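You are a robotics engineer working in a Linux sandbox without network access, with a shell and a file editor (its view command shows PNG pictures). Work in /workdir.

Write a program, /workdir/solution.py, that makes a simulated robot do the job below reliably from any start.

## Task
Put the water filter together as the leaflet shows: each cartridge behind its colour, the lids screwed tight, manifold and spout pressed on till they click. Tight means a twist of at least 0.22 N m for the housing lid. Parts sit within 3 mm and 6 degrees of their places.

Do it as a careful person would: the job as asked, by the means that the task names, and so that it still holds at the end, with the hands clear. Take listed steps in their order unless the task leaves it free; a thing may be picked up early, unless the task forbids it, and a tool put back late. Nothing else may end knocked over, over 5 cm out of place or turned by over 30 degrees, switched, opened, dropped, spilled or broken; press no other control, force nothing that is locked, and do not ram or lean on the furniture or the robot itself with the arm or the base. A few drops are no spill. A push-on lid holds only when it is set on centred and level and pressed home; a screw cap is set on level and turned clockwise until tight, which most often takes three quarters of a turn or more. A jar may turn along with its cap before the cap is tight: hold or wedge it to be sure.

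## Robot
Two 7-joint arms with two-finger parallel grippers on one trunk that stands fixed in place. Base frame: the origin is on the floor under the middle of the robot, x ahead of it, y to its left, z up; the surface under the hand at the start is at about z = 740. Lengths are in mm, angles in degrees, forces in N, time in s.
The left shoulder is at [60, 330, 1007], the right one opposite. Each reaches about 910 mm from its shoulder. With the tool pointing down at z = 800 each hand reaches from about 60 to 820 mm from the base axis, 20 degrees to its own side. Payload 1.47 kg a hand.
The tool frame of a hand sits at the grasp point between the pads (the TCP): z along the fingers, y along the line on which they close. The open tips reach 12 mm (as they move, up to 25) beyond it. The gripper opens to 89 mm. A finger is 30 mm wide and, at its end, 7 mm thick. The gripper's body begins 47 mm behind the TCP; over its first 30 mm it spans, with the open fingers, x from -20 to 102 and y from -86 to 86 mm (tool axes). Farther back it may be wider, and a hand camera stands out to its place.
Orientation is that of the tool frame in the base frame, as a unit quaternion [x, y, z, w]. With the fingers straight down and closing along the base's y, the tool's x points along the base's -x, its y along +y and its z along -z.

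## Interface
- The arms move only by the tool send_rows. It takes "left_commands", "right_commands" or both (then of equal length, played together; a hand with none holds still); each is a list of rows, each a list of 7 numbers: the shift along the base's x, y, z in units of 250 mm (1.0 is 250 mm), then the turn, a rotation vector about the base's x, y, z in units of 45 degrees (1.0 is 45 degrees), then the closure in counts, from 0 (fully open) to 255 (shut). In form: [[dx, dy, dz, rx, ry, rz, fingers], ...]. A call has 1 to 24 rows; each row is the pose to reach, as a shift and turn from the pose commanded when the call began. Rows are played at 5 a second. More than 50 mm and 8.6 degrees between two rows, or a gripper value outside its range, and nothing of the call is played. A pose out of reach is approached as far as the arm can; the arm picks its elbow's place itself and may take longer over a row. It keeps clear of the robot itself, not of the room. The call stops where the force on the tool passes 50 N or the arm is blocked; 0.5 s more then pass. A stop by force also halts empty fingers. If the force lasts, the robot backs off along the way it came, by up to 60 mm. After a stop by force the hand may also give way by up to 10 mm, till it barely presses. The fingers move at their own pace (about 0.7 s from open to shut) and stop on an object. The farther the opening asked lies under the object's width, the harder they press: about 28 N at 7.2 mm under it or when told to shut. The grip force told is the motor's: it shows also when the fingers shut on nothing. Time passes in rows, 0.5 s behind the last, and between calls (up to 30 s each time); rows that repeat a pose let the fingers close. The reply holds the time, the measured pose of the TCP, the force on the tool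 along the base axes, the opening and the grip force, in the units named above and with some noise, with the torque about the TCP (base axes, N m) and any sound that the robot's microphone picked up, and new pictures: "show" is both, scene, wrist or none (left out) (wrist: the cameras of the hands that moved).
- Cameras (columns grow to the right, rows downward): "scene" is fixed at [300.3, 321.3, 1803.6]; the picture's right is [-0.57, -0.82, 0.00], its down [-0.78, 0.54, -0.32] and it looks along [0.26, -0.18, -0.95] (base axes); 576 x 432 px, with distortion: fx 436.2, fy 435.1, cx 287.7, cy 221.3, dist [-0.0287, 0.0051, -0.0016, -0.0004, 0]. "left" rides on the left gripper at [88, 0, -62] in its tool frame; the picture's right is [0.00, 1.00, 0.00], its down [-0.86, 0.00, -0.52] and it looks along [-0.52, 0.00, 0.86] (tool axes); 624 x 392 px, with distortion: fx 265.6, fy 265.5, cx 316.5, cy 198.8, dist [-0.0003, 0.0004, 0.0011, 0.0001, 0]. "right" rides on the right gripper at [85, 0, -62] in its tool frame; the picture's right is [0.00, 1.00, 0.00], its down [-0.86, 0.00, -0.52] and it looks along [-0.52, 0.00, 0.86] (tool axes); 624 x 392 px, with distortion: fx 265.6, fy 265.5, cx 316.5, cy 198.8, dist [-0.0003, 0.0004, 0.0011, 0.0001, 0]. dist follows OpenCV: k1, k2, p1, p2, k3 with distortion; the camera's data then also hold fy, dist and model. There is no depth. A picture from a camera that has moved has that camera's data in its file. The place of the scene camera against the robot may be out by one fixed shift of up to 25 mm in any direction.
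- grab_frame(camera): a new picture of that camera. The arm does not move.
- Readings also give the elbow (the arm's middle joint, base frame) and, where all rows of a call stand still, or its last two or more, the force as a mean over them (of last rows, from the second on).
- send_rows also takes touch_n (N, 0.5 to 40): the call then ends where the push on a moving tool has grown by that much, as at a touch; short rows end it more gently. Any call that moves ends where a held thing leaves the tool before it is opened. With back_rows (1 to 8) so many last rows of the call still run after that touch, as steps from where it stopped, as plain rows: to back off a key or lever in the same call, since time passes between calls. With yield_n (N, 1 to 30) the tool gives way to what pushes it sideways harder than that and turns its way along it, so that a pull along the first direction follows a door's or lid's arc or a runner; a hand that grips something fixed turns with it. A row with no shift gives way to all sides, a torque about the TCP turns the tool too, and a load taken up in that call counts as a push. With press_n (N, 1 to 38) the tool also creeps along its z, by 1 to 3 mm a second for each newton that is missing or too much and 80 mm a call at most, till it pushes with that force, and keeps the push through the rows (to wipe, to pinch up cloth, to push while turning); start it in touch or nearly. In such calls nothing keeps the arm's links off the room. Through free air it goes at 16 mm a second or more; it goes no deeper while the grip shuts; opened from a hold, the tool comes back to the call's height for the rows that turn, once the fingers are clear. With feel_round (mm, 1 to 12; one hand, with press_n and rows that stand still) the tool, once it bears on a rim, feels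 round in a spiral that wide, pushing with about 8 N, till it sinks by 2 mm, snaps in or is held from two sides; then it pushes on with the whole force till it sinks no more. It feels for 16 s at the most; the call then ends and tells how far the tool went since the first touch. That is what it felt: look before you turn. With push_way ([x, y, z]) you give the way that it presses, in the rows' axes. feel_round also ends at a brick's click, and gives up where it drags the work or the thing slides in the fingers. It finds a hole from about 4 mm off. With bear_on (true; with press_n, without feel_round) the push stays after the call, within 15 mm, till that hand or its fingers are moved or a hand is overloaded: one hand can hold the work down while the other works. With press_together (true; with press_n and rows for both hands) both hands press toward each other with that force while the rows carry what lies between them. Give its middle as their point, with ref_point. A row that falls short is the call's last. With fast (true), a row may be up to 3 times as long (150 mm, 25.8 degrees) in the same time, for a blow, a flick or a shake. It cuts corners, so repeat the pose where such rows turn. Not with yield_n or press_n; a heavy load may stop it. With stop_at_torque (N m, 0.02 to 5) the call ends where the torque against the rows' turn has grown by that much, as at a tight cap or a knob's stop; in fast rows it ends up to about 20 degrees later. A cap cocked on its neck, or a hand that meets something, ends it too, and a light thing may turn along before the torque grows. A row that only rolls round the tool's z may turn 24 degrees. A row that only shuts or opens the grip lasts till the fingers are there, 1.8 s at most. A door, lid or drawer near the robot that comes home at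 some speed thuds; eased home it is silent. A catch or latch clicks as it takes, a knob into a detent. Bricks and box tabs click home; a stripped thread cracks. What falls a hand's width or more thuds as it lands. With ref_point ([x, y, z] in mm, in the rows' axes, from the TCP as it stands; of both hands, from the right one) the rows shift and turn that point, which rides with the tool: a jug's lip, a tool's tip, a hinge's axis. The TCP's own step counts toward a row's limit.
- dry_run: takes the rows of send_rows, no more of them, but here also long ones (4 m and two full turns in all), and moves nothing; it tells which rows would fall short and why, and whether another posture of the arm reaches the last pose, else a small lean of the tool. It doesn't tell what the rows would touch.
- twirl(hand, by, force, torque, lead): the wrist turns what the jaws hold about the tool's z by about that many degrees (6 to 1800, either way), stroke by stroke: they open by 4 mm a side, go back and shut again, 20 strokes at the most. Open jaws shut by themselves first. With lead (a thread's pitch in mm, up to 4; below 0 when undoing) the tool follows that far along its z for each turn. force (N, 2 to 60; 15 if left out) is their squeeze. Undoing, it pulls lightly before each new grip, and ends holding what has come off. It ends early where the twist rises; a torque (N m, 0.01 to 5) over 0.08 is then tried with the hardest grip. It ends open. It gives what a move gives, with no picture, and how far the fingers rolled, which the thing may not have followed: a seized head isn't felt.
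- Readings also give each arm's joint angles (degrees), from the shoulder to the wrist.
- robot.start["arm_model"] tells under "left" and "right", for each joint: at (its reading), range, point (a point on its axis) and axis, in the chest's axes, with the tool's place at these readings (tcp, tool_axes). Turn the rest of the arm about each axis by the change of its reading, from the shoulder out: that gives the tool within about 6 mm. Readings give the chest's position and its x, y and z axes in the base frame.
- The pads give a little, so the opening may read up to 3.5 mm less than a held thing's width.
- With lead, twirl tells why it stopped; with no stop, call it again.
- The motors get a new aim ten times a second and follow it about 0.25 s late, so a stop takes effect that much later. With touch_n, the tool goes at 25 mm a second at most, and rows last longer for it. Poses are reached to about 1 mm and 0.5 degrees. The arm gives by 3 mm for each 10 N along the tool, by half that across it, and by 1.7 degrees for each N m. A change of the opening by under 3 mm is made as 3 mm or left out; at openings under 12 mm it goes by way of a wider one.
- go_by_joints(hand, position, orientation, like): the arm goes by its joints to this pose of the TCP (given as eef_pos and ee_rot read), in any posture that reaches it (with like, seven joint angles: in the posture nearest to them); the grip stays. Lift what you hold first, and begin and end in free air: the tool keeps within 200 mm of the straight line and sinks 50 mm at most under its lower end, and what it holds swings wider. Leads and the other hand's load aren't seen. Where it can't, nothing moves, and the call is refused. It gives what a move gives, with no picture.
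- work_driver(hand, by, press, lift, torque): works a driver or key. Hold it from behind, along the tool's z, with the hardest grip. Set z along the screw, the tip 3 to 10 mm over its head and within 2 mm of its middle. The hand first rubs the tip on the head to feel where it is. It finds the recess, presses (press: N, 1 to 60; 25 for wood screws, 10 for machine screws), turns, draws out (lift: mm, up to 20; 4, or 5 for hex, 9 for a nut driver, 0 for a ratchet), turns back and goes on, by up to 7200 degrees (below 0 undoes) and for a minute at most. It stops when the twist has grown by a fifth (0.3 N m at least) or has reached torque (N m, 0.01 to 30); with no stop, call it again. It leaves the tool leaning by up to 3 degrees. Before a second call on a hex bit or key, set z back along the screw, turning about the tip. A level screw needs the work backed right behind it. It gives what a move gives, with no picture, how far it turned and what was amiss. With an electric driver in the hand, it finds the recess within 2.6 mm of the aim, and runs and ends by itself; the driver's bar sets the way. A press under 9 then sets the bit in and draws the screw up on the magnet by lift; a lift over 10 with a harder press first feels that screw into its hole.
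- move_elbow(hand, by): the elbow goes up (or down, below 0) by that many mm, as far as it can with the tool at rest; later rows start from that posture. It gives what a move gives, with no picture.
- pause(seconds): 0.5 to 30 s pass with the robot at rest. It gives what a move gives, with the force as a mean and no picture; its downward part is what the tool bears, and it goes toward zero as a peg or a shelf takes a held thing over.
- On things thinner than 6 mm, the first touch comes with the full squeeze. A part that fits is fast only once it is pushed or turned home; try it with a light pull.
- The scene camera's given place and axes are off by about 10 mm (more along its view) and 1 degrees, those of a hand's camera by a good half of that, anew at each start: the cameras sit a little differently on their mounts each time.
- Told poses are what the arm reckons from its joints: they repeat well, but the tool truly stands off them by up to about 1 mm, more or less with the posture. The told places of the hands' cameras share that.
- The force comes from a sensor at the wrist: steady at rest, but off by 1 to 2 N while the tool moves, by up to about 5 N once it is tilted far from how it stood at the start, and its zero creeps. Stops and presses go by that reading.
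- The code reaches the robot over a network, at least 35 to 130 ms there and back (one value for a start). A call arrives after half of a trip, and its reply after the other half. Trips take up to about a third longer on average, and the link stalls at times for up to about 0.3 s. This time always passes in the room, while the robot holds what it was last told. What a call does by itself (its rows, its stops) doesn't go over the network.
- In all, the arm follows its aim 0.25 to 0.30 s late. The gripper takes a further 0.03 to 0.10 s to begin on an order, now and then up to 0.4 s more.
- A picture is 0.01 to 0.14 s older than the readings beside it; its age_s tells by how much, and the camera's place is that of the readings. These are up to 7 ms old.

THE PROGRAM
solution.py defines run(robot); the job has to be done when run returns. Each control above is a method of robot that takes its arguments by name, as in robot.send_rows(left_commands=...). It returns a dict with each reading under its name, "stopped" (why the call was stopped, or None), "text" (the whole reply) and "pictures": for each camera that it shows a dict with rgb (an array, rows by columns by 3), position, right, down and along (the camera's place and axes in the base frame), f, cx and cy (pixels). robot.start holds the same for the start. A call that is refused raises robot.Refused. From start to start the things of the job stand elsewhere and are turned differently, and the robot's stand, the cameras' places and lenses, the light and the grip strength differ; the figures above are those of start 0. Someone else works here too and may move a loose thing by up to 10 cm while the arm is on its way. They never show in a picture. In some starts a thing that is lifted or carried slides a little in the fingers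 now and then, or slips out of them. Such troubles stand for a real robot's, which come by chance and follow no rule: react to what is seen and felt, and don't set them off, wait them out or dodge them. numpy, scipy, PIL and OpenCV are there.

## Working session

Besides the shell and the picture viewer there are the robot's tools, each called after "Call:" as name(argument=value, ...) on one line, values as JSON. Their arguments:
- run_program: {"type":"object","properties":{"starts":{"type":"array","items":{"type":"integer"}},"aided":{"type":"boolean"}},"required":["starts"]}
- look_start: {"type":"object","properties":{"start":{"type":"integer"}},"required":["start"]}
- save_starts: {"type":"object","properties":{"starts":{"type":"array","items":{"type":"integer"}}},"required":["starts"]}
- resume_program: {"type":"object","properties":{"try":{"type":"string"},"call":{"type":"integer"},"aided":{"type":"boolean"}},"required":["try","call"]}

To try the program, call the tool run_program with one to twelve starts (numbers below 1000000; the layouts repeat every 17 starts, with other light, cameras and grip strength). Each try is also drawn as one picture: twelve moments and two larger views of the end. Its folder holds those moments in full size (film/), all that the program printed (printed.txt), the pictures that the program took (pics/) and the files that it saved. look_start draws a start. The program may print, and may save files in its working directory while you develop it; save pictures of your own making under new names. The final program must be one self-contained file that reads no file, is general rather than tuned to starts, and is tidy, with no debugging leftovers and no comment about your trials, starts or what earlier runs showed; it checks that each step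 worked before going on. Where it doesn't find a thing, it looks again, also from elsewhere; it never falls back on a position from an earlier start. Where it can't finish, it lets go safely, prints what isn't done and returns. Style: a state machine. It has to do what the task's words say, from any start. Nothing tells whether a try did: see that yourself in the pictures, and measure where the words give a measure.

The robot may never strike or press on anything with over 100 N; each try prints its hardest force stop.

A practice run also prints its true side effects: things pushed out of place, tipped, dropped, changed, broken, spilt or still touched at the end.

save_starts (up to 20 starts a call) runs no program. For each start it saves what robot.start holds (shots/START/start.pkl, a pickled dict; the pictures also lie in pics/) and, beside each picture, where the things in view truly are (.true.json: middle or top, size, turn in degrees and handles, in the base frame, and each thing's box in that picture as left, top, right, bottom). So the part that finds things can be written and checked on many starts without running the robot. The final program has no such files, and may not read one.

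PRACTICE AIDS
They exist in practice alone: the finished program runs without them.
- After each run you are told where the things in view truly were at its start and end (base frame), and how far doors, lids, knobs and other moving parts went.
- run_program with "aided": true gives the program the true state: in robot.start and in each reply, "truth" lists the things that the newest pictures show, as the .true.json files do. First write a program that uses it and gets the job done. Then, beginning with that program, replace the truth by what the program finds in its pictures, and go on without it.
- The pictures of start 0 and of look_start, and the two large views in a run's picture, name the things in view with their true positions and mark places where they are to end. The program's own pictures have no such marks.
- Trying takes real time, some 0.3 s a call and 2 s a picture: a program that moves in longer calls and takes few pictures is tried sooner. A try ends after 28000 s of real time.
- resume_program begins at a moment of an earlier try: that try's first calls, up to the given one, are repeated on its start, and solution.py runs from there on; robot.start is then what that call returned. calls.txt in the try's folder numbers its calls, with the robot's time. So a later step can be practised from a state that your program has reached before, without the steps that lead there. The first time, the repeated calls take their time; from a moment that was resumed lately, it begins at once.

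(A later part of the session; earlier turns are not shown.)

```bash
cd /workdir && cat src/a_motion.py src/b_vision.py
```

```text
"""Puts the water filter together: cartridges, sealing rings, lids, manifold, spout.

Lengths are in mm, angles in degrees, forces in N. Every part's own frame has its origin in the
middle of its foot and z along its axis.
"""
import functools
import itertools
import math

import cv2
import numpy as np
from scipy.optimize import least_squares
from scipy.spatial.transform import Rotation

TABLE = 740.0
X, Y, Z = np.eye(3)


class Trouble(Exception):
    """A step did not work."""


# ---------------------------------------------------------------------------------------------
# Geometry
# ---------------------------------------------------------------------------------------------

def norm(v):
    return float(np.linalg.norm(v))


def unit(v):
    return np.asarray(v, float) / max(norm(v), 1e-9)


def turn(vector):
    """Rotation matrix of a rotation vector in degrees."""
    return cv2.Rodrigues(np.radians(np.asarray(vector, float)))[0]


def turn_vector(matrix):
    return Rotation.from_matrix(matrix).as_rotvec(degrees=True)


def swing(a, b):
    """Rotation vector of the shortest turn from direction a to direction b."""
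    axis = np.cross(a, b)
    return unit(axis) * math.degrees(math.atan2(norm(axis), np.dot(a, b)))


def bearing(v):
    return math.degrees(math.atan2(v[1], v[0]))


def heading(angle):
    return np.array([math.cos(math.radians(angle)), math.sin(math.radians(angle)), 0.0])


def wrap(angle):
    return (angle + 180) % 360 - 180


class Pose:
    """A rigid placement; `a @ b` chains two of them, `a @ points` carries points."""

    def __init__(self, p=(0, 0, 0), R=np.eye(3)):
        self.p, self.R = np.array(p, float), R

    def __matmul__(self, other):
        if isinstance(other, Pose):
            return Pose(self @ other.p, self.R @ other.R)
        return np.asarray(other, float) @ self.R.T + self.p

    def __add__(self, shift):
        return Pose(self.p + shift, self.R)

    def inverse(self):
        return Pose(-self.p @ self.R, self.R.T)

    def nudged(self, step):
        """Shifted by step[:3] and turned about its origin by step[3:], in the outer axes."""
        return Pose(self.p + step[:3], turn(step[3:]) @ self.R)

    def at_height(self, z):
        return Pose([self.p[0], self.p[1], z], self.R)

    @property
    def tilt(self):
        return norm(swing(Z, self.R[:, 2]))


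DOWN = np.diag([-1.0, 1.0, -1.0])


def attitude(yaw, lean=(0, 0, 0)):
    """The tool pointing down, turned by yaw and then leaned by a level rotation vector."""
    return turn(lean) @ turn(Z * yaw) @ DOWN


def yaw_and_lean(R):
    lean = swing(Z, -R[:, 2])
    return bearing(turn(-lean) @ -R[:, 0]), lean


# ---------------------------------------------------------------------------------------------
# The robot
# ---------------------------------------------------------------------------------------------

FULLY_OPEN = 88.7
CAMERA = Pose([87, 0, -62], turn(Y * -31.15) @ turn(Z * 90))
TWISTS = (28, 322)


def tip_length(opening):
    """How far the finger tips stand beyond the TCP."""
    return float(np.interp(opening, [0, 5.4, 18.7, 33.3, 47.3, 61.2, 74.8, 88.7],
                           [23.7, 24.3, 24.4, 24.1, 22.7, 20.3, 16.8, 11.6]))


class Arm:
    """One arm with its gripper and its camera.

    Its twist is the tool's yaw as the wrist feels it: counted from the line that leads away from
    the shoulder, in the sense in which the last joint has room.
    """

    def __init__(self, robot, name, readings):
        self.robot, self.name, self.readings = robot, name, readings
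        self.side = 1 if name == 'left' else -1
        self.shoulder = np.array([60.0, 330.0 * self.side, 1007.0])
        self.width = FULLY_OPEN
        self.camera = CAMERA
        self.white = np.full(3, 160, np.float32)

    def read(self, what):
        return self.readings[f'{self.name}_{what}']

    @property
    def pose(self):
        return Pose(self.read('eef_pos'), Rotation.from_quat(self.read('ee_rot')).as_matrix())

    @property
    def opening(self):
        return self.read('opening')

    @property
    def force(self):
        return np.array(self.read('ft_force'), float)

    def azimuth(self, point):
        return bearing(point - self.shoulder)

    def yaw_for(self, twist, point):
        return self.azimuth(point) + self.side * twist

    def twist(self, pose):
        return self.side * (yaw_and_lean(pose.R)[0] - self.azimuth(pose.p)) % 360

    def spare_reach(self, pose):
        """How much farther the wrist could stretch than this pose asks."""
        axis = pose.R[:, 2]
        flange = pose.p - 247 * axis - self.shoulder
        wrist = flange - 76 * unit(flange - axis * np.dot(flange, axis))
        return 648 - norm(wrist)

    def within_reach(self, pose):
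        """The pose, drawn toward the shoulder as far as need be."""
        inward = -heading(self.azimuth(pose.p))
        for _ in range(80):
            if self.spare_reach(pose) >= 0:
                break
            pose = pose + inward * 5
        return pose

    def command(self, control, **options):
        reply = getattr(self.robot, control)(**options)
        self.readings.update(reply)
        return reply

    def send(self, steps, **options):
        """Plays (shift, turn vector) steps, all counted from the pose last commanded."""
        count = int(np.clip(round((FULLY_OPEN - self.width) / 0.347), 0, 255))
        rows = [[float(x) for x in (*np.divide(shift, 250), *np.divide(angle, 45))] + [count]
                for shift, angle in steps]
        return self.command('send_rows', **{f'{self.name}_commands': rows}, **options)

    def stay(self, rows=1, **options):
        return self.send([(np.zeros(3), np.zeros(3))] * rows, **options)

    def set_width(self, width):
        self.width = width
        self.stay(2)

    def way_to(self, goal, stride):
        """Poses in a straight line from here to a goal, with the wrist rolling the way it has room."""
        start = self.pose
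        (yaw, lean), (_, last_lean) = yaw_and_lean(start.R), yaw_and_lean(goal.R)
        twist = self.twist(start)
        twist += 360 * round((self.read('joint angles')[6] + 165 - twist) / 360)
        last_twist = (self.twist(goal) + 10) % 360 - 10
        roll = self.side * (last_twist - twist) + self.azimuth(goal.p) - self.azimuth(start.p)
        count = math.ceil(max(norm(goal.p - start.p) / stride,
                              math.hypot(roll, norm(last_lean - lean)) / 7.5, 1))
        return [Pose(start.p + (goal.p - start.p) * share,
                     attitude(yaw + roll * share, lean + (last_lean - lean) * share))
                for share in np.arange(count + 1) / count]

    def follow(self, way, **options):
        """Moves through poses, the first being the present one; tells whether nothing stopped it."""
        for first in range(0, len(way) - 1, 22):
            start, *leg = way[first:first + 23]
            steps = [(pose.p - start.p, turn_vector(pose.R @ start.R.T)) for pose in leg]
            if self.send(steps, **options)['stopped']:
                return False
        return True

    def go(self, goal, stride=40.0, **options):
        return self.follow(self.way_to(goal, stride), **options)

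    @property
    def wound(self):
        """Whether the elbow has crept round the arm, which would run the shoulder into its stop."""
        return abs(self.read('joint angles')[2]) > 30

    def unwind(self):
        pose, roll = self.pose, self.read('joint angles')[6]
        self.command('go_by_joints', hand=self.name, position=pose.p.tolist(),
                     orientation=Rotation.from_matrix(pose.R).as_quat().tolist(),
                     like=[-self.azimuth(pose.p), 0, 0, 100, 0, 80, roll])

    def settle(self, goal, point=np.zeros(3)):
        """Moves to a pose until a point that rides with the tool is closely in its place."""
        for _ in range(4):
            self.go(goal)
            if norm(self.pose @ point - goal @ point) < 0.4:
                break

    def lower(self, goal, force, stride=2.0):
        """Feels its way to a pose; gives the distance that was left when it met something."""
        for _ in range(3):
            before = self.pose.p
            if self.go(goal, stride, touch_n=force) or norm(self.pose.p - before) < 0.7:
                break
        return norm(goal.p - self.pose.p)

    def press(self):
        """Pushes down until something clicks, steering against side forces; then eases off."""
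        start, rest = self.pose.p, self.force
        inward = -heading(self.azimuth(start))
        pushed, clicked = np.zeros(3), False
        for _ in range(24):
            force = self.force - rest
            if clicked or norm(force) > 44 or start[2] - self.pose.p[2] > 9:
                break
            step = force * [0.4, 0.4, 0] + 0.43 * inward - 3 * Z
            reply = self.send([(step, np.zeros(3))] * 2)
            pushed += step
            clicked = any(sound in str(reply.get('heard')) for sound in ('snap', 'click'))
            if reply['stopped']:
                return clicked
        self.send([(self.pose.p - start - pushed, np.zeros(3))] * 2)
        return clicked
from src.a_motion import *  # dev


def box_corners(low, high):
    return np.array(list(itertools.product(*zip(low, high))), float)


def gripper_pieces(opening):
    """The gripper as convex pieces in the tool frame: fingers and their links first."""
    half, tip = opening / 2, tip_length(opening)
    elbow = np.interp(opening, [0, 44, 88], [50, 71, 87]), -np.interp(opening, [0, 44, 88], [40, 48, 70])
    pieces = []
    for side in (1, -1):
        flip = np.array([1, side, 1])
        pieces.append(flip * box_corners([-15, half, tip - 10], [15, half + 7, tip]))
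        pieces.append(flip * box_corners([-15, half, tip - 42], [15, half + 14, tip - 10]))
        pieces.append(flip * np.array([(x, *corner) for x in (-12, 12) for corner in
                                       ((half + 15, tip - 40), elbow, (50, elbow[1] - 25), (half - 2, -47),
                                        (half, tip - 40))]))
    pieces.append(box_corners([-30, -54, -160], [32, 54, -47]))
    pieces.append(box_corners([74, -14, -100], [112, 14, -62]))
    pieces.append(box_corners([-58, -18, -120], [-30, 18, -80]))
    return pieces


# ---------------------------------------------------------------------------------------------
# Pictures
# ---------------------------------------------------------------------------------------------

def ramp(x, low, high):
    return np.clip((x - low) / (high - low), 0, 1)


class View:
    """A hand camera's picture, with the tool's pose when it was taken."""

    def __init__(self, picture, arm):
        self.arm, self.opening = arm, arm.opening
        axes = np.array([picture['right'], picture['down'], picture['along']], float).T
        self.tool = Pose(arm.pose.p, Rotation.from_matrix(axes @ CAMERA.R.T).as_matrix())
        self.rgb = cv2.GaussianBlur(np.asarray(picture['rgb'], np.float32), (0, 0), 0.6)
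        self.focus = np.array([picture['f'], picture.get('fy', picture['f'])], float)
        self.middle = np.array([picture['cx'], picture['cy']], float)
        self.distortion = np.array(picture.get('dist', np.zeros(5)), float)

    @property
    def camera(self):
        return self.tool @ self.arm.camera

    def pixels(self, points):
        """Where points given in the camera's frame show in the picture."""
        depth = np.maximum(points[..., 2], 1.0)
        x, y = np.clip(points[..., 0] / depth, -3, 3), np.clip(points[..., 1] / depth, -3, 3)
        k1, k2, p1, p2, _ = self.distortion
        r2 = x * x + y * y
        scale = 1 + r2 * (k1 + k2 * r2)
        return np.stack([x * scale + 2 * p1 * x * y + p2 * (r2 + 2 * x * x),
                         y * scale + 2 * p2 * x * y + p1 * (r2 + 2 * y * y)], -1) * self.focus + self.middle

    def project(self, points):
        return self.pixels(self.camera.inverse() @ points)

    def sample(self, image, pixels):
        flat = pixels.reshape(-1, 2).astype(np.float32)
        padded = np.resize(flat, (-(-len(flat) // 512), 512, 2))
        values = cv2.remap(image, padded, None, cv2.INTER_LINEAR)
        return values.reshape(-1, *image.shape[2:])[:len(flat)].reshape(pixels.shape[:-1] + image.shape[2:])

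    def maps(self):
        """How far each pixel is of each colour, from 0 to 1."""
        rgb = cv2.GaussianBlur(self.rgb, (0, 0), 0.5) / self.arm.white + 0.02
        light = rgb[..., 1]
        r, b = np.log(rgb[..., 0] / light), np.log(rgb[..., 2] / light)
        tint = np.hypot(r + 0.02, b - 0.03)
        red = ramp(r + b, 0.2, 0.55) * ramp(rgb[..., 0], 0.1, 0.2)
        grey = np.log(light)
        return {'red': cv2.dilate(red, np.ones((3, 3))),
                'redness': (self.rgb / self.arm.white) @ np.float32([150, -250, 100]),
                'tealness': (self.rgb / self.arm.white) @ np.float32([-150, 150, 0]),
                'orange': ramp(-b, 0.25, 0.4) * ramp(r, 0.15, 0.25),
                'blue': ramp(b, 0.12, 0.25) * ramp(-r, 0.15, 0.3),
                'bluish': cv2.dilate(ramp(b, 0.06, 0.12) * ramp(b - r, 0.15, 0.3), np.ones((3, 3))),
                'teal': ramp(-r - np.abs(b), 0.06, 0.14),
                'white': ramp(-tint, -0.14, -0.09) * ramp(light, 0.36, 0.5),
                'black': ramp(-tint, -0.25, -0.15) * ramp(-light, -0.6, -0.48),
                'hole': ramp(cv2.dilate(grey, np.ones((9, 9))) - grey, 0.25, 0.6),
                'tint': np.dstack([r, b]) * 100,
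                'vivid': (self.rgb / self.arm.white) @ np.float32([[80, 300, 0], [80, -300, -300], [80, 0, 300]]),
                'rgb': self.rgb}

    def clear(self):
        """0 where the fingers hide the room, else 1."""
        clear = np.zeros(self.rgb.shape[:2], np.float32)
        clear[3:-3, 3:-3] = 1
        for piece in gripper_pieces(self.opening)[:6]:
            hull = cv2.convexHull(self.pixels(self.arm.camera.inverse() @ piece).astype(np.int32))
            cv2.fillConvexPoly(clear, hull, 0)
            cv2.polylines(clear, [hull], True, 0, 5)
        return clear


def look(arm):
    """A picture, taken after a still row so that the arm is at rest."""
    return View(arm.stay(show='wrist')['pictures'][arm.name], arm)


def level_grid(middle, radius, step):
    """Points on a level square; rows run along y and columns along x."""
    span = np.arange(-radius, radius + step / 2, step)
    return middle + span[None, :, None] * X + span[:, None, None] * Y


# ---------------------------------------------------------------------------------------------
# Fitting outlines to edges
# ---------------------------------------------------------------------------------------------
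# An outline is an array with one row for each point: its place, and the way the edge runs there.

def circle(middle, radius, count=32, facing=0.0, spread=180.0):
    angles = np.radians(facing + spread * (2 * (np.arange(count) + 0.5) / count - 1))
    c, s = np.cos(angles), np.sin(angles)
    return np.c_[np.add(middle, radius * np.c_[c, s, 0 * c]), -s, c, 0 * c]


def line(a, b, count=8):
    return np.c_[np.linspace(a, b, count), np.tile(unit(np.subtract(b, a)), (count, 1))]


def flanks(foot, radius, height, eye, count=8):
    """The two lines along which an upright cylinder is seen to end."""
    way = eye - foot
    half = math.degrees(math.acos(min(radius / max(norm(way[:2]), 1e-6), 1.0)))
    ends = [foot + radius * heading(bearing(way) + sign * half) for sign in (1, -1)]
    return np.vstack([line(end, end + Z * height, count) for end in ends])


def find_edges(view, place, outline, reach, signal):
    """The strongest edge within `reach` pixels of each outline point.

    A signal of one channel counts only where it is higher to the left of the outline.
    """
    points = outline[:, :3]
    at = view.pixels(place @ points)
    along = view.pixels(place @ (points + 0.1 * outline[:, 3:])) - at
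    along /= np.maximum(np.linalg.norm(along, axis=1, keepdims=True), 1e-9)
    across = along[:, ::-1] * [-1, 1]
    offsets = np.arange(-reach - 1, reach + 1.01, 0.5)
    spots = at[:, None] + offsets[:, None] * across[:, None]
    profile = sum(view.sample(view.maps[signal], spots + k * along[:, None]) for k in (-1, 0, 1)) / 3
    profile = profile.reshape(len(at), len(offsets), -1)
    fall = profile[:, :-2] - profile[:, 2:]
    slope = fall[..., 0] if fall.shape[2] == 1 else np.linalg.norm(fall, axis=2)
    before, here, after = slope[:, :-2], slope[:, 1:-1], slope[:, 2:]
    offsets = offsets[2:-2]
    worth = here * ((here >= before) & (here > after)) * np.exp(-0.7 * (offsets / reach) ** 2)
    rows, best = np.arange(len(at)), worth.argmax(1)
    before, here, after = before[rows, best], here[rows, best], after[rows, best]
    offset = offsets[best] + 0.25 * (after - before) / np.maximum(2 * here - before - after, 1e-6)
    seen = view.sample(view.clear, at) > 0.5
    found = seen & (worth[rows, best] > 2.5)
    return points[found], (at + offset[:, None] * across)[found], across[found], seen.sum()


def fit(placing, spread, outline, views, reaches=(5, 3, 2, 1.5), signal='rgb'):
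    """Adjusts some unknowns until an outline lies on the pictures' edges.

    placing(x, view) is the thing's pose in that view's camera, spread the doubt of each unknown
    and outline(eye) the thing's edges as seen from a point in its own frame. Gives the unknowns
    and the share of the outline that lies on an edge.
    """
    spread = np.array(spread, float)
    free = np.eye(len(spread))[spread > 0] * spread
    y = np.zeros(len(free))

    def misses(y):
        return np.concatenate([((view.pixels(placing(y @ free, view) @ points) - at) * across).sum(1)
                               for view, (points, at, across, _) in zip(views, edges)])

    for reach in reaches:
        places = [placing(y @ free, view) for view in views]
        edges = [find_edges(view, place, outline(place.inverse().p), reach, signal)
                 for view, place in zip(views, places)]
        scale = 0.25 * reach
        for _ in range(5):
            miss = misses(y)
            slopes = np.array([misses(y + 1e-3 * e) - miss for e in np.eye(len(y))]) / 1e-3
            weighted = slopes / (1 + (miss / scale) ** 2)
            y = y - np.linalg.solve(weighted @ slopes.T + np.eye(len(y)), weighted @ miss + y)
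    seen = sum(edge[3] for edge in edges)
    return y @ free, np.sum(np.abs(misses(y)) < 0.7) / max(seen, 30)


def refine(pose, spread, outline, views, **options):
    """Fits the pose of a thing at rest."""
    step, quality = fit(lambda x, view: view.camera.inverse() @ pose.nudged(x), spread, outline, views, **options)
    return pose.nudged(step), quality
```

```bash
cd /workdir && cat src/c_base.py src/d_parts.py src/e_plan.py
```

```text
from src.b_vision import *  # dev


# ---------------------------------------------------------------------------------------------
# The base: x runs toward the riser, y away from the labels
# ---------------------------------------------------------------------------------------------

SLOTS = (-105.0, -20.0, 65.0)
AXIS_Y, RISER_X = 7.0, 125.0
LABEL_Y, LABEL_Z = -33.15, 30.4
NECK_TOP, FLANGE_TOP = 112.0, 96.0


def label_outline(eye=None):
    """The black and the orange bar."""
    parts = []
    for x in SLOTS[1:]:
        for sign in (1, -1):
            y = LABEL_Y + 4.78 * sign
            parts.append(line([x - 30, y, LABEL_Z], [x + 30, y, LABEL_Z], 10))
            parts.append(circle([x + 30.65 * sign, LABEL_Y, LABEL_Z], 4.78, 5, 90 - 90 * sign, 25))
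    return np.vstack(parts)


def bare_base_outline(eye):
    parts = [label_outline()]
    for x in SLOTS:
        middle = np.array([x, AXIS_Y, NECK_TOP])
        parts += [circle(middle, 19.55, 28), circle(middle, 23.45, 14, bearing(middle - eye), 70)]
    return np.vstack(parts)


def spot_base(view, around, radius):
    """Rough poses of the base: wherever a black and an orange bar lie in line on something pale."""
    step = 1.5
    grid = level_grid(np.array([around[0], around[1], TABLE + LABEL_Z]), radius, step)
    plan = view.sample(view.rgb, view.project(grid))
    blue = plan[..., 2]
    ground = cv2.morphologyEx(blue, cv2.MORPH_CLOSE, cv2.getStructuringElement(cv2.MORPH_ELLIPSE, (13, 13)))
    marks = cv2.morphologyEx((blue < 0.62 * ground).astype(np.uint8), cv2.MORPH_OPEN, np.ones((3, 3)))
    count, labels, stats, _ = cv2.connectedComponentsWithStats(marks)
    bars = []
    for k in range(1, count):
        if 350 < stats[k, cv2.CC_STAT_AREA] * step ** 2 < 1200:
            points = grid[labels == k]
            spreads, axes = np.linalg.eigh(np.cov(points.T))
            if 16 < math.sqrt(spreads[2]) < 25 and spreads[1] < 20:
                colour = plan[labels == k].mean(0)
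                bars.append((points.mean(0), axes[:, 2], colour[0] / colour[2]))
    poses = []
    for (black, a, dull), (orange, b, bright) in itertools.permutations(bars, 2):
        way = unit(orange - black)
        if 74 < norm(orange - black) < 96 and min(abs(way @ a), abs(way @ b)) > 0.98 and bright > 1.6 * dull:
            labels = Pose((black + orange) / 2, turn(Z * bearing(way)))
            poses.append(labels @ Pose([-np.mean(SLOTS[1:]), -LABEL_Y, -LABEL_Z]))
    return poses


def calibrate(arm, views, base):
    """Finds how the hand's camera really sits, and the base, from several views of the base."""
    edges = []
    for view in views:
        for rough in spot_base(view, base.p, 220)[:1]:
            pose, quality = refine(rough, (6, 6, 15, 0, 0, 2), label_outline, [view])
            if quality > 0.6:
                points = label_outline()[:, :3]
                edges.append((view, points, view.project(pose @ points)))
    if len(edges) < 3:
        raise Trouble('the base is not seen well enough')
    spread = np.array([20, 20, 0, 0, 0, 3, 10, 10, 10, 0.7, 0.7, 0.7])
    camera = arm.camera

    def placing(x, view):
        return (view.tool @ camera.nudged(x[6:])).inverse() @ base.nudged(x[:6])

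    def misses(y):
        return np.concatenate([(view.pixels(placing(y * spread, view) @ points) - at).ravel() / 5
                               for view, points, at in edges] + [y])

    x = least_squares(misses, np.zeros(12), loss='soft_l1').x * spread
    base, camera = base.nudged(x[:6]), camera.nudged(x[6:])
    x, quality = fit(placing, spread / 2, bare_base_outline, views, (3, 2, 1.5, 1.5))
    base, arm.camera = base.nudged(x[:6]), camera.nudged(x[6:])
    plate = base @ [(x, y, LABEL_Z) for x in range(-55, 100, 5) for y in (-25, -52)]
    arm.white = np.median(np.vstack([view.sample(view.rgb, view.project(plate)) for view in views]), 0)
    for view in views:
        del view.maps
    return base, quality
from src.c_base import *  # dev


# ---------------------------------------------------------------------------------------------
# The loose things
# ---------------------------------------------------------------------------------------------

TRAY_FLOOR, TRAY_RIM = TABLE + 6, TABLE + 16


def spots(*outlines):
    return np.vstack(outlines)[:, :3]


def resting(tip, height, axis=Y):
    """A way to rest: tipped about a level axis, with the origin at a height."""
    return Pose(Z * height, turn(axis * tip))


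def side_gaps(blocks, points):
    """The level distance of each point from each block."""
    x, y, yaw, half_length, half_width, radius, _ = np.transpose(blocks)
    dx, dy = points[:, :1] - x, points[:, 1:2] - y
    c, s = np.cos(np.radians(yaw)), np.sin(np.radians(yaw))
    return np.hypot(np.maximum(np.abs(dx * c + dy * s) - half_length, 0),
                    np.maximum(np.abs(dy * c - dx * s) - half_width, 0)) - radius


def ground(blocks, points, margin=0.0):
    """The height of whatever lies under each point."""
    return np.where(side_gaps(blocks, points) <= margin, np.array(blocks)[:, 6], TABLE).max(1)


def agreement(views, colour, points):
    """For each row of points, how far those of them that are in sight show a colour."""
    if colour.startswith('not '):
        return 1 - agreement(views, colour[4:], points)
    sight, shown = 0, 0
    for view in views:
        at = view.project(points)
        clear = view.sample(view.clear, at)
        sight, shown = sight + clear.sum(1), shown + (clear * view.sample(view.maps[colour], at)).sum(1)
    return shown / np.maximum(sight, 0.6 * points.shape[1])


class Thing:
    """What a thing looks like.

    rests: the ways in which it may lie. probes: the colours that points of it show, the first
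    point being its anchor. spread: how far a fit may move it from where a search put it.
    """
    grid_step, yaw_step = 3.0, 30
    signal = 'vivid'
    spread = (4, 4, 4, 0, 0, 0)
    good_fit = 0.5

    def search(self, views, middle, radius, rests=None):
        """Poses near a place at which the colours fit this thing, the likeliest first."""
        grid = level_grid(np.array([middle[0], middle[1], 0.0]), radius, self.grid_step).reshape(-1, 3)
        (key, anchor), *probes = self.probes
        hits = []
        for rest in rests or self.rests:
            rest = rest + (rest @ anchor[0]) * [-1, -1, 0]
            first = agreement(views, key, grid[:, None] + rest @ anchor)
            for yaw in range(0, 360, self.yaw_step):
                pose = Pose(R=turn(Z * yaw)) @ rest
                places, score = grid[first > 0.45], first[first > 0.45] ** 0.3
                for colour, points in probes:
                    if len(places):
                        score = score * agreement(views, colour, places[:, None] + pose @ points)
                        places, score = places[score > 0.35], score[score > 0.35]
                hits += [(score[k], pose + places[k]) for k in np.argsort(-score)[:100]]
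        best = []
        for _, pose in sorted(hits, key=lambda hit: -hit[0])[:3000]:
            if len(best) < 8 and all(norm((pose.p - other.p)[:2]) > 15 for other in best):
                best.append(pose)
        return best

    def refine(self, pose, views, spread=None):
        return refine(pose, spread or self.spread, self.outline, views, signal=self.signal)

    def is_genuine(self, pose, views):
        return all(agreement(views, colour, (pose @ points)[None])[0] > 0.5 for colour, points in self.probes)

    def locate(self, views, guesses):
        """The guesses that are borne out, fitted, the best first."""
        found = []
        for pose, quality in sorted((self.refine(pose, views) for pose in guesses), key=lambda fitted: -fitted[1]):
            if (quality > self.good_fit and self.is_genuine(pose, views)
                    and all(norm(pose.p - other.p) > 30 for other in found)):
                found.append(pose)
        return found


class Tray(Thing):
    rests = (resting(0, TABLE),)
    grid_step, yaw_step = 7.0, 4
    signal = 'tealness'
    spread = (5, 5, 0, 0, 0, 2)
    good_fit = 0.4

    def __init__(self):
        def square(half):
            edge = spots(line([-105, half, 10], [105, half, 10], 6))
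            return np.vstack([edge @ turn(Z * angle) for angle in range(0, 360, 90)])
        self.probes = (('teal', [(-40, -40, 6)]), ('teal', square(124)), ('not teal', square(147)),
                       *(('not teal', side) for side in np.split(square(175), 4)))

    def outline(self, eye):
        parts = []
        for angle in range(0, 360, 90):
            out, along = heading(angle), heading(angle + 90)
            middle = out * 133.5 if eye @ out > 135 else out * 135.2 + Z * 15.5
            parts.append(line(middle - 120 * along, middle + 120 * along, 16))
        return np.vstack(parts)


class Part(Thing):
    """A part of the filter: how it is gripped and where it belongs.

    bulk: balls (x, y, z, radius) that fill it. width: its width in the fingers, which come at it
    opened to `gape` and reach down to `tips_at`. lift: how far it is raised straight up. slack:
    how it may shift in the fingers. seat: its height above the table when it is set on, which it
    comes to from `entry`; home: its height when it is fast.
    """
    spins = range(0, 360, 15)
    leans = (0, 8, -8, 16, -16, 24, -24, 32, -32)
    round, looks = True, 1
    drop = 2.1
    lookout = (0, 0, 0)
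    slack = (1.5, 1, 1, 0, 0, 0)

    def skin(self):
        """Points all over it."""
        ways = np.vstack([np.eye(3), -np.eye(3), box_corners([-1] * 3, [1] * 3) / math.sqrt(3)])
        return (self.bulk[:, None, :3] + self.bulk[:, None, 3:] * ways).reshape(-1, 3)

    @property
    def height(self):
        return self.skin[:, 2].max()

    def grips(self, pose, arm, blocks):
        """Tool poses that grip it, each with a cost."""
        pad = tip_length(self.width) - 8
        for spin, lean in itertools.product(self.spins, self.leans):
            R = turn(Z * spin) @ turn(Y * lean) @ DOWN
            angle = math.radians(abs(lean))
            middle = Z * (self.tips_at + 8 * math.cos(angle) + 15 * math.sin(angle))
            yield pose @ Pose(middle - pad * R[:, 2], R), abs(lean)

    def is_gripped(self, opening):
        return abs(opening - self.width) < 3.5

    def held_outline(self, eye):
        return self.outline(eye)

    def seated_outline(self, eye):
        return self.outline(eye)


class Cartridge(Part):
    rests = (resting(0, TABLE + 3),)
    bulk = np.array([(0, 0, z, 18.5) for z in (18.5, 40, 60, 81.5)])
    good_fit = 0.66
    width, gape, tips_at, lift = 36.4, 56, 70, 120
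    entry, seat, home, drop = NECK_TOP, 45.0, 30.0, 10

    def __init__(self, colour):
        self.name, self.colour = f'{colour} cartridge', colour
        self.cap = spots(circle(Z * 100, 12, 8))
        self.probes = (('hole', [(0, 0, 100)]), ('white', self.cap), (colour, self.side(0)))

    @staticmethod
    def side(facing):
        return spots(*(circle(Z * z, 18, 3, facing, 45) for z in (25, 50, 75)))

    def is_genuine(self, pose, views):
        """Tells the colours apart by how light the body is beside its own cap."""
        view = views[0]
        facing = bearing(pose.inverse() @ view.camera.p)
        cap, body = (np.median(view.sample(view.rgb, view.project(pose @ points)), 0) / view.arm.white
                     for points in (self.cap, self.side(facing)))
        colour = 'orange' if body[0] > 1.6 * body[2] else 'white' if body[1] > 0.7 * cap[1] else 'black'
        return colour == self.colour

    def seated_outline(self, eye):
        return np.vstack([circle(Z * 100, 18, 24, bearing(eye) + 180, 105), circle(Z * 100.7, 4.7, 12)])

    def outline(self, eye):
        return np.vstack([self.seated_outline(eye), flanks(Z * 10, 17.85, 75, eye)])

    def held_outline(self, eye):
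        facing = bearing(eye)
        return np.vstack([circle(Z * 100.7, 4.7, 12), circle(Z * 100, 18, 10, facing + 180, 50),
                          circle(Z * 92.2, 18, 10, facing, 50), circle(Z * 8, 17.5, 14, facing, 50),
                          flanks(Z * 12, 17.85, 65, eye, 12)])


class Ring(Part):
    name = 'sealing ring'
    radius = 26.1
    rests = (resting(0, TABLE + 2.5), resting(0, TRAY_FLOOR + 2.5), resting(-10, TABLE + 13),
             resting(-22, TABLE + 13), resting(-22, TABLE + 18), resting(-32, TABLE + 15))
    wall = spots(circle([0, 0, 0], radius, 24))
    probes = (('red', [(radius, 0, 0)]), ('red', wall[::2]))
    yaw_step = 15
    section = box_corners([-2.2, -2.2], [2.2, 2.2])
    signal = 'redness'
    spread = (4, 4, 4, 8, 8, 0)
    good_fit = 0.6
    bulk = np.c_[wall, np.full(len(wall), 2.5)]
    width, gape, lift, looks = 8.6, 21, 30, 2
    slack = (1, 1, 0.7, 8, 8, 2)
    entry, seat, home = 132.5, 132.5, FLANGE_TOP + 1.5

    def outline(self, eye, count=32, spread=180.0):
        """Both borders of its wall, whose section is square."""
        wall = circle([0, 0, 0], self.radius, count, bearing(eye), spread)
        points, along = wall[:, :3], wall[:, 3:]
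        corners = self.section[:, :1] * points[:, None] / self.radius + self.section[:, 1:] * Z
        right = np.cross(along, eye - points)
        corner = corners[np.arange(count), np.einsum('ijk,ik->ij', corners, right).argmax(1)]
        return np.vstack([np.c_[points + corner, along], np.c_[points - corner, -along]])

    def seated_outline(self, eye):
        return self.outline(eye, 20, 95)

    def grips(self, pose, arm, blocks):
        """One finger inside the ring and one outside, since a grip round it only squashes it."""
        normal, half = pose.R[:, 2], self.gape / 2
        inward = heading(arm.azimuth(pose.p) + 180)
        ups = [normal] + [unit(Z + inward * slope) for slope in (0.07, 0.15, 0.3, 0.45)]
        ups += [unit(normal + Z), Z] if pose.tilt > 5 else []
        sole = list(itertools.product(np.linspace(-15, 15, 7), np.linspace(-half - 7, half + 7, 9), [0]))
        wall = pose @ spots(circle([0, 0, 0], self.radius, 120))
        for spin, up, aside in itertools.product(self.spins, ups, (0, 5, -5, 9, -9)):
            across = unit(np.cross(up, pose.R @ heading(spin + 90)))
            R = np.c_[np.cross(up, across), across, -up]
            tips = Pose(pose @ (24 * heading(spin)) + aside * R[:, 0] - 4.5 * up, R)
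            points = tips @ sole
            tips += up * max(0, np.max(ground(blocks, points, 2) - points[:, 2]) / up[2])
            x, y, _ = np.abs(tips.inverse() @ wall).T
            cover = np.clip(2.2 + (wall - tips.p) @ up, 0, 4.4) / 4.4
            gripped = cover[(x < 15) & (y < half)].sum() / 23
            trodden = cover[(x < 18.5) & (y > half - 3.2) & (y < half + 10.5)].sum()
            twisted = abs(math.degrees(math.asin(across @ normal)))
            if gripped > 0.3 and trodden < 0.2 and twisted < 22:
                cost = 40 * (1 - gripped) + twisted + norm(swing(up, normal))
                for half_turn in (0, 180):
                    yield tips @ Pose(Z * -tip_length(self.gape), turn(Z * half_turn)), cost

    def is_gripped(self, opening):
        return 2.5 < opening < 12


class Lid(Part):
    name = 'lid'
    rests = (resting(0, TRAY_FLOOR),)
    probes = (('white', [(0, 0, 49)]), ('blue', spots(circle(Z * 38, 21, 10, 0, 110))),
              ('blue', spots(circle(Z * 8, 27, 5, 0, 50))))
    good_fit = 0.62
    bulk = np.array([(0, 0, 26, 28)])
    width, gape, tips_at, lift = 56.1, 72, 8, 62
    entry, seat, home = NECK_TOP, 107.8, 100.0

    def outline(self, eye):
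        facing = bearing(eye)
        return np.vstack([circle([0, 0, 0], 28.1, 14, facing, 60), circle(Z * 38, 27.5, 32),
                          flanks(Z * 5, 28, 27, eye, 4), flanks(Z * 43, 5, 6, eye, 3),
                          circle(Z * 39.5, 5, 5, facing, 60), circle(Z * 53, 4.3, 5, facing + 180, 60)])


class Manifold(Part):
    name = 'manifold'
    rests = (resting(0, TRAY_FLOOR),)
    probes = (('bluish', [(-14, 0, 28)]), ('bluish', [(-66.5, 0, 28)]), ('bluish', [(38.5, 0, 28)]),
              ('white', [(x, y, 28) for x in (-100, -46, 6, 60, 80) for y in (-6, 0, 6)]),
              ('hole', [(115, 0, 41.5)]))
    yaw_step = 2
    spread = (4, 4, 4, 0, 0, 2)
    bulk = np.array([(x, 0, 16, 14) for x in range(-115, 116, 23)] + [(115, 0, 31, 11)])
    spins, round = (0, 180), False
    width, gape, tips_at, lift = 24.1, 35, 5, 65
    lookout = (-45, -95, 0)
    entry, seat, home = 153.0, 143.0, 141.0
    drop = 3

    def outline(self, eye):
        parts = [circle([115, 0, 41.5], 6.3, 12)]
        for side in (1, -1):
            z = 13 if side * eye[1] > 12 else 28
            parts.append(line([-110, 11.85 * side, z], [100, 11.85 * side, z], 14))
            for x in (-57.8, -5.25, 47.3):
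                parts += [line([x - 28, 1.72 * side, 28], [x - 15, 1.72 * side, 28], 3),
                          line([x - 10, 4.7 * side, 28], [x - 4, 1.9 * side, 28], 3),
                          line([x - 11.9, 3 * side, 28], [x - 11.9, 4 * side, 28], 2),
                          line([x - 30, 0.2 * side, 28], [x - 30, 0.6 * side, 28], 2)]
        return np.vstack(parts)


def spout_tube():
    """The middle line of the spout's tube, which bends toward its own x."""
    def bend(x, z, radius, facing):
        return circle([x, z, 0], radius, 5, facing, 45)[:, [0, 2, 1, 3, 5, 4]]
    return np.vstack([line([0, 0, 54], [0, 0, 70], 5), bend(20, 72, 20, 135),
                      line([23, 0, 92], [53, 0, 92], 7), bend(56, 78, 14, 45),
                      line([70, 0, 76], [70, 0, 69], 3)])


class Spout(Part):
    name = 'spout'
    tube = spout_tube()
    holder = Pose([29, 90, 6], turn(Z * 180))
    probes = ()
    spread = (2, 2, 0.3, 1, 1, 3)
    good_fit = 0.4
    bulk = np.vstack([np.c_[tube[::2, :3], np.full(len(tube[::2]), 5.5)], [(0, 0, 9, 9), (0, 0, 35, 10)]])
    spins, leans, round, looks = (0,), (0, 8, -8, 16, -16), False, 2
    lookout = (0, 0, 20)
    width, gape, tips_at, lift = 9.9, 30, 46, 42
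    entry, seat, home = 183.0, 170.0, 169.0
    drop = 4

    def outline(self, eye):
        aside = np.cross(self.tube[:, 3:], eye - self.tube[:, :3])
        aside = np.c_[5 * aside / np.linalg.norm(aside, axis=1, keepdims=True), 0 * aside]
        return np.vstack([self.tube + aside, self.tube - aside, circle(Z * 45, 9, 16)])
from src.d_parts import *  # dev


# ---------------------------------------------------------------------------------------------
# Keeping clear
# ---------------------------------------------------------------------------------------------
# An obstacle is an upright block with rounded corners: x, y, yaw, half length, half width, radius, top.

def block(pose, x, y, half_length, half_width, top, radius=0.0):
    return [*(pose @ [x, y, 0])[:2], bearing(pose.R[:, 0]), half_length, half_width, radius, top]


def tray_blocks(tray, rails):
    blocks = [block(tray, 0, 0, 133, 133, TRAY_FLOOR)]
    for side in (133, -133):
        blocks += [block(tray, side, 0, 2, 135, TRAY_RIM), block(tray, 0, side, 135, 2, TRAY_RIM)]
    if rails:
        blocks += [block(tray, 0, y, 114, 2.5, TRAY_FLOOR + 8) for y in (-35, -75)]
    return blocks


def base_blocks(base):
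    return ([block(base, 0, -2, 146, 56, TABLE + 34), block(base, RISER_X, AXIS_Y, 0, 0, TABLE + 157, 7)]
            + [block(base, x, AXIS_Y, 0, 0, TABLE + NECK_TOP, 30) for x in SLOTS])


def leaflet_blocks(base):
    """The room behind the base that is left to the leaflet, which leans back on its stand."""
    return [block(base, 0, front + 100, 250, 100, TABLE + top)
            for front, top in ((175, 60), (195, 130), (220, 200), (245, 270))]


def part_blocks(part, pose):
    return [[x, y, 0, 0, 0, radius, z + 1.15 * radius]
            for (x, y, z), radius in zip(pose @ part.bulk[:, :3], part.bulk[:, 3])]


def room(blocks, points):
    """How far the points stay beside all blocks that reach up to them."""
    points = points[points[:, 2] < max(block[6] for block in blocks)]
    if not len(points):
        return 50.0
    if points[:, 2].min() < TABLE - 0.3:
        return 0.0
    high = np.array(blocks)[:, 6] > points[:, 2:] + 0.3
    return float(np.where(high, side_gaps(blocks, points), 50.0).min())


@functools.lru_cache
def gripper_points(opening):
    """Points all over the gripper's lower parts, in the tool frame."""
    points = []
    for k, piece in enumerate(gripper_pieces(opening)):
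        for a, b in itertools.combinations(piece, 2):
            points.append(np.linspace(a, b, 2 + int(norm(a - b) / (4 if k in (0, 3) else 12))))
    points = np.unique(np.vstack(points).round(1), axis=0)
    return points[points[:, 2] > -125]


def in_range(arm, tool):
    return arm.spare_reach(tool) >= 0 and TWISTS[0] - 0.5 <= arm.twist(tool) <= TWISTS[1]
```

```bash
cd /workdir && sed -n 1,330p src/f_job.py
```

```text
from src.e_plan import *  # dev


# ---------------------------------------------------------------------------------------------
# The job
# ---------------------------------------------------------------------------------------------

LOOKOUT_HEIGHT = 1070.0
LOOKOUTS = {'left': ((430, 330), (520, 520), (430, 110), (600, 330), (360, 560), (600, 100)),
            'right': ((480, -130), (400, -330), (450, 60), (600, -280))}
CLOSE_LOOKS = ((90, TWISTS[0]), (90, 110), (170, 70))
LID_TORQUE = 0.32
TRIES = 8
ASIDES = 1.3 * np.array([0 * X, 0 * X, X, -X, Y, -Y, X + Y, -X - Y, X - Y, Y - X])


class Step:
    """One part to be put at one place of the base."""

    def __init__(self, part, x, spin=0.0):
        self.part, self.x, self.spin = part, x, spin
        self.tries, self.done = 0, False

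    def __str__(self):
        return self.part.name + (f' on housing {SLOTS.index(self.x) + 1}' if self.x in SLOTS else '')

    def place(self, base, height, spin=0.0):
        return base @ Pose([self.x, AXIS_Y, height], turn(Z * (self.spin + spin)))


class Job:
    """A state machine: each state is a method that returns the next one."""

    def __init__(self, robot):
        readings = dict(robot.start)
        self.left, self.right = Arm(robot, 'left', readings), Arm(robot, 'right', readings)
        self.arm, self.parked = self.left, set()
        self.cartridges = [Cartridge(colour) for colour in ('white', 'black', 'orange')]
        self.ring, self.lid, self.manifold, self.spout = Ring(), Lid(), Manifold(), Spout()
        self.steps = ([Step(cartridge, x) for cartridge, x in zip(self.cartridges, SLOTS)]
                      + [Step(part, x) for part in (self.ring, self.lid) for x in SLOTS]
                      + [Step(self.manifold, RISER_X - 115), Step(self.spout, RISER_X, -90)])
        self.step = self.steps[0]
        self.bases = {}             # the base's pose as each arm sees it
        self.trays = {}             # the trays' poses, by the arm on whose side they stand
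        self.loose = {step.part: [] for step in self.steps}
        self.views = []             # the latest pictures of the part to be picked
        self.chosen = None          # that part's pose
        self.held = None            # its pose in the tool while it is in the fingers
        self.shunned = []           # grips that have failed on it
        self.misses = 0             # how often it has met a rim since it was picked

    def run(self):
        state = self.survey
        while state:
            try:
                state = state()
            except Trouble as trouble:
                print(f'{self.step}: {trouble}')
                state = self.recover

    # ----- what is known of the table -----

    @property
    def part(self):
        return self.step.part

    @property
    def base(self):
        return self.bases.get(self.arm) or next(iter(self.bases.values()))

    def furniture(self):
        """Obstacles other than the loose parts."""
        blocks = base_blocks(self.base)
        for arm, tray in self.trays.items():
            blocks += tray_blocks(tray, rails=arm is self.left)
        for step in self.steps:
            if step.done:
                blocks += part_blocks(step.part, step.place(self.base, step.part.home))
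        return blocks

    def obstacles(self, but=None):
        blocks = self.furniture() + leaflet_blocks(self.base)
        for part, poses in self.loose.items():
            for pose in poses:
                if pose is not but:
                    blocks += part_blocks(part, pose)
        return blocks

    def grounded(self, part, pose):
        """A fitted pose, set right on what carries the part."""
        if part is self.spout:
            return pose
        if part is not self.ring:
            return pose.at_height(ground(self.furniture(), pose.p[None])[0])
        if pose.tilt < 3.5:
            pose = Pose(pose.p)
        wall = pose @ spots(circle([0, 0, 0], part.radius, 64))
        above = np.min(wall[:, 2] - 2.5 - ground(self.furniture(), wall, 0.5))
        return pose + Z * -np.clip(above, -3, 3)

    def note(self, part, views, middle, radius):
        """Looks for a part in some pictures, and keeps what is found in place of older sightings."""
        if part is self.spout:
            guesses = [tray @ part.holder for tray in self.trays.values()]
        else:
            guesses = part.search(views, middle, radius)
        found = [self.grounded(part, pose) for pose in part.locate(views, guesses)]
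        self.loose[part] = found + [pose for pose in self.loose[part]
                                    if all(norm(pose.p - new.p) > 30 for new in found)]
        return found

    def note_tray(self, views):
        """Finds the tray on the working arm's side of the base."""
        tray = Tray()
        middle = self.base @ [-310 * self.arm.side, 0, 0]
        for pose in tray.locate(views, tray.search(views, middle, 170))[:1]:
            quarters = round((bearing(self.base.R[:, 0]) - bearing(pose.R[:, 0])) / 90)
            self.trays[self.arm] = pose @ Pose(R=turn(Z * 90 * quarters))

    # ----- getting about -----

    def check_hold(self):
        if self.held and self.arm.opening < 2:
            self.held = None
            raise Trouble('it slipped out of the fingers')

    def arrive(self, unstopped, goal):
        self.check_hold()
        if not unstopped or norm(self.arm.pose.p - goal.p) > 12:
            raise Trouble('the arm did not get through')

    def go(self, goal):
        self.arrive(self.arm.go(goal), goal)

    def hand_points(self):
        """Points all over the hand and what it holds, in the tool frame."""
        if not self.held:
            return gripper_points(round(self.arm.width))
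        return np.vstack([gripper_points(round(self.part.width)), self.held @ self.part.skin])

    def clear_heights(self, tools):
        """For each tool pose, the least height at which the hand and its load are over all that is near."""
        if not self.bases:
            return np.full(len(tools), 1000.0)
        blocks, points = self.obstacles(), self.hand_points()
        margin, gap = (22, 14) if self.held else (35, 25)
        return np.array([tool.p[2] + gap + np.max(ground(blocks, tool @ points, margin) - (tool @ points)[:, 2])
                         for tool in tools])

    def travel(self, goal):
        """Goes to a pose over whatever stands in the way; a load is carried no higher than need be."""
        arm, stride = self.arm, 30 if self.held else 40
        line = [arm.within_reach(tool) for tool in arm.way_to(goal, stride)]
        heights = self.clear_heights(line)
        if self.held:
            heights = np.maximum(heights, min(line[0].p[2], goal.p[2]))
        else:
            heights = np.maximum(heights.max(), [tool.p[2] for tool in line])
        heights = np.minimum(np.maximum.accumulate(heights), np.maximum.accumulate(heights[::-1])[::-1])
        way = [arm.pose]

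        def add(tool):
            count = math.ceil(max(norm(tool.p - way[-1].p) / 45, 1))
            way.extend(Pose(p, tool.R) for p in np.linspace(way[-1].p, tool.p, count + 1)[1:])

        for k, (tool, next_tool) in enumerate(itertools.pairwise(line)):
            height = max(heights[k], heights[k + 1]) if self.held else heights[k]
            if abs(height - way[-1].p[2]) > 8 and (self.held or k == 0):
                add(arm.within_reach(tool.at_height(height)))
                add(way[-1])
            add(arm.within_reach(next_tool.at_height(height if self.held else heights[k + 1])))
        if norm(way[-1].p - goal.p) > 8:
            add(way[-1])
        add(goal)
        self.arrive(arm.follow(way), goal)

    def hover(self, point, twist=TWISTS[0]):
        return self.arm.within_reach(Pose(point, attitude(self.arm.yaw_for(twist, np.array(point)))))

    def park(self, arm):
        if arm not in self.parked:
            self.arm = arm
            self.travel(self.hover([330, 500 * arm.side, LOOKOUT_HEIGHT], 60))
            self.parked.add(arm)

    def use(self, arm):
        """Makes an arm the working one, with the other out of its way."""
        self.park(self.right if arm is self.left else self.left)
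        self.parked.discard(arm)
        self.arm = arm
        if arm.wound:
            self.travel(self.hover([520, 330 * arm.side, LOOKOUT_HEIGHT], 60))
            arm.unwind()

    def look_out(self, place):
        self.arm.width = FULLY_OPEN
        self.travel(self.hover([*place, LOOKOUT_HEIGHT]))
        return look(self.arm)

    def facing_labels(self, point):
        """The yaw at which the camera stands most nearly on the side of the labels."""
        twist = wrap(self.arm.side * (bearing(self.base.R[:, 1]) - self.arm.azimuth(point)))
        return self.arm.yaw_for(max(twist, TWISTS[0] + 2), point)

    def over(self, tool):
        """A pose raised, if need be, till the hand is clear of everything."""
        return self.arm.within_reach(tool.at_height(max(tool.p[2], *self.clear_heights([tool]))))

    def note_base(self, view):
        """Measures the base anew, by the parts that the next one is set on or else by the labels."""
        below = {self.manifold: self.lid, self.spout: self.manifold}.get(self.part)
        feet = [step.place(Pose(), below.home).p for step in self.steps if step.part is below]

        def supports(eye):
            return np.vstack([below.outline(eye - foot) + np.r_[foot, 0, 0, 0] for foot in feet])

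        def attempts():
            if below:
                yield self.base, supports, below.signal
            yield self.base, label_outline, 'rgb'
            for guess in spot_base(view, self.base.p, 250):
                yield guess, label_outline, 'rgb'

        for guess, outline, signal in attempts():
            base, quality = refine(guess, (4, 4, 0, 0, 0, 1), outline, [view], signal=signal)
            if quality > 0.6:
                if norm(base.p - self.base.p) > 5:
                    self.bases = dict.fromkeys(self.bases, base)
                self.bases[self.arm] = base
                return True
        return False

    def look_at_base(self):
        """Takes a picture in which the base is measured: from here, or else from before its labels."""
        for aside in (None, 0, -110, 110):
            if aside is not None:
                point = self.base @ [22 + aside, -135 if self.part is self.manifold else -50, 200]
                yaw = yaw_and_lean(self.arm.pose.R)[0] if self.part is self.manifold else self.facing_labels(point)
                self.travel(self.over(Pose(point, attitude(yaw))))
            view = look(self.arm)
            if self.note_base(view):
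                return view
        raise Trouble('the base is not to be seen')

    # ----- planning -----

    def placing_tool(self, arm, held, height):
        """The handiest tool pose that holds the part over its place, or None."""
        best, facing = None, bearing(self.bases[arm].R[:, 1])
        for spin in range(0, 360, 10) if self.part.round else (0,):
            tool = self.step.place(self.bases[arm], height, spin) @ held.inverse()
            if in_range(arm, tool):
                cost = abs(wrap(yaw_and_lean(tool.R)[0] - facing)) + 3 * max(0, 15 - arm.spare_reach(tool))
                best = min(best or (math.inf,), (cost, spin, tool))
        return best and best[2]

    def plan_grip(self, arm, pose):
        """The best grip on the part for an arm, as (cost, tool pose); None if there is none."""
        part = self.part
        if part is self.lid and arm.spare_reach(Pose(self.step.place(self.base, 150).p, DOWN)) < 0:
            return None
        blocks = np.array(self.obstacles(but=pose))
        gaps = side_gaps(blocks, pose.p[None])[0]
        blocks = blocks[gaps <= max(170, gaps.min())]
        points = gripper_points(part.gape)
        options = []
        for tool, cost in part.grips(pose, arm, blocks):
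            if in_range(arm, tool) and arm.spare_reach(tool + Z * part.lift) >= 0:
                cost += 0.02 * arm.twist(tool) + 0.2 * max(0, 25 - arm.spare_reach(tool))
                cost += 25 * sum(norm(tool.p - old.p) < 12 and abs(tool.R[:, 1] @ old.R[:, 1]) > 0.8
                                 for old in self.shunned)
                options.append((cost, len(options), tool))
        best = None
        for cost, _, tool in sorted(options):
            if best and cost >= best[0]:
                break
            gap = room(blocks, tool @ points)
            cost += 2 * max(0, 10 - gap)
            if gap > 1.5 and (not best or cost < best[0]) and (
                    part is self.ring or self.placing_tool(arm, tool.inverse() @ pose, part.entry + 12)):
                best = cost, tool
        return best

    # ----- states -----

    def survey(self):
        """Finds the base, calibrates both hand cameras on it and sees what lies around it."""
        for arm, parts in ((self.right, (self.lid, self.manifold, self.spout)),
                           (self.left, (*self.cartridges, self.ring))):
            self.use(arm)
            if arm not in self.bases:
                self.bases[arm] = self.calibrate()
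            views = [self.look_out((self.base @ [-x * arm.side, y, 0])[:2]) for x, y in ((260, -170), (430, -110))]
            self.note_tray(views)
            for view, part in itertools.product(views, parts):
                self.note(part, [view], self.base @ [-250 * arm.side, 0, 0], 380)
        return self.next_step

    def calibrate(self):
        arm = self.arm
        rough = list(self.bases.values())
        for place in sorted(LOOKOUTS[arm.name], key=lambda place: abs(place[1] - 100)):
            rough = rough or spot_base(self.look_out(place), [550, place[1]], 400)
        if not rough:
            raise Trouble('the base is not to be seen')
        point, ahead = rough[0] @ [22, LABEL_Y, 200], bearing(rough[0].R[:, 1])
        front = arm.yaw_for(max(wrap(arm.side * (ahead - arm.azimuth(point))), TWISTS[0]), point)
        views = []
        for yaw, rise, lean in ((front, 80, 0), (front, -5, 22), (front, 0, 0),
                                (ahead + 90 * arm.side, 0, 0), (ahead + 275 * arm.side, 0, 0)):
            tool = Pose(point + Z * rise - heading(yaw) * (25 + 2.5 * lean), attitude(yaw, -lean * heading(yaw + 90)))
            self.go(arm.within_reach(tool))
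            views.append(look(arm))
        base, quality = calibrate(arm, views, rough[0])
        if quality < 0.45:
            raise Trouble('the camera could not be calibrated')
        return base

    def next_step(self):
        for step in self.steps:
            if not step.done:
                self.step, self.shunned = step, []
                return self.find
        return self.finish

    def find(self):
        """Chooses a part and an arm for it, and looks at the part from close by."""
        plans = [(plan[0] + 0.05 * norm(pose.p - arm.shoulder), k, arm, pose) for k, (arm, pose) in
                 enumerate(itertools.product((self.left, self.right), self.loose[self.part]))
```

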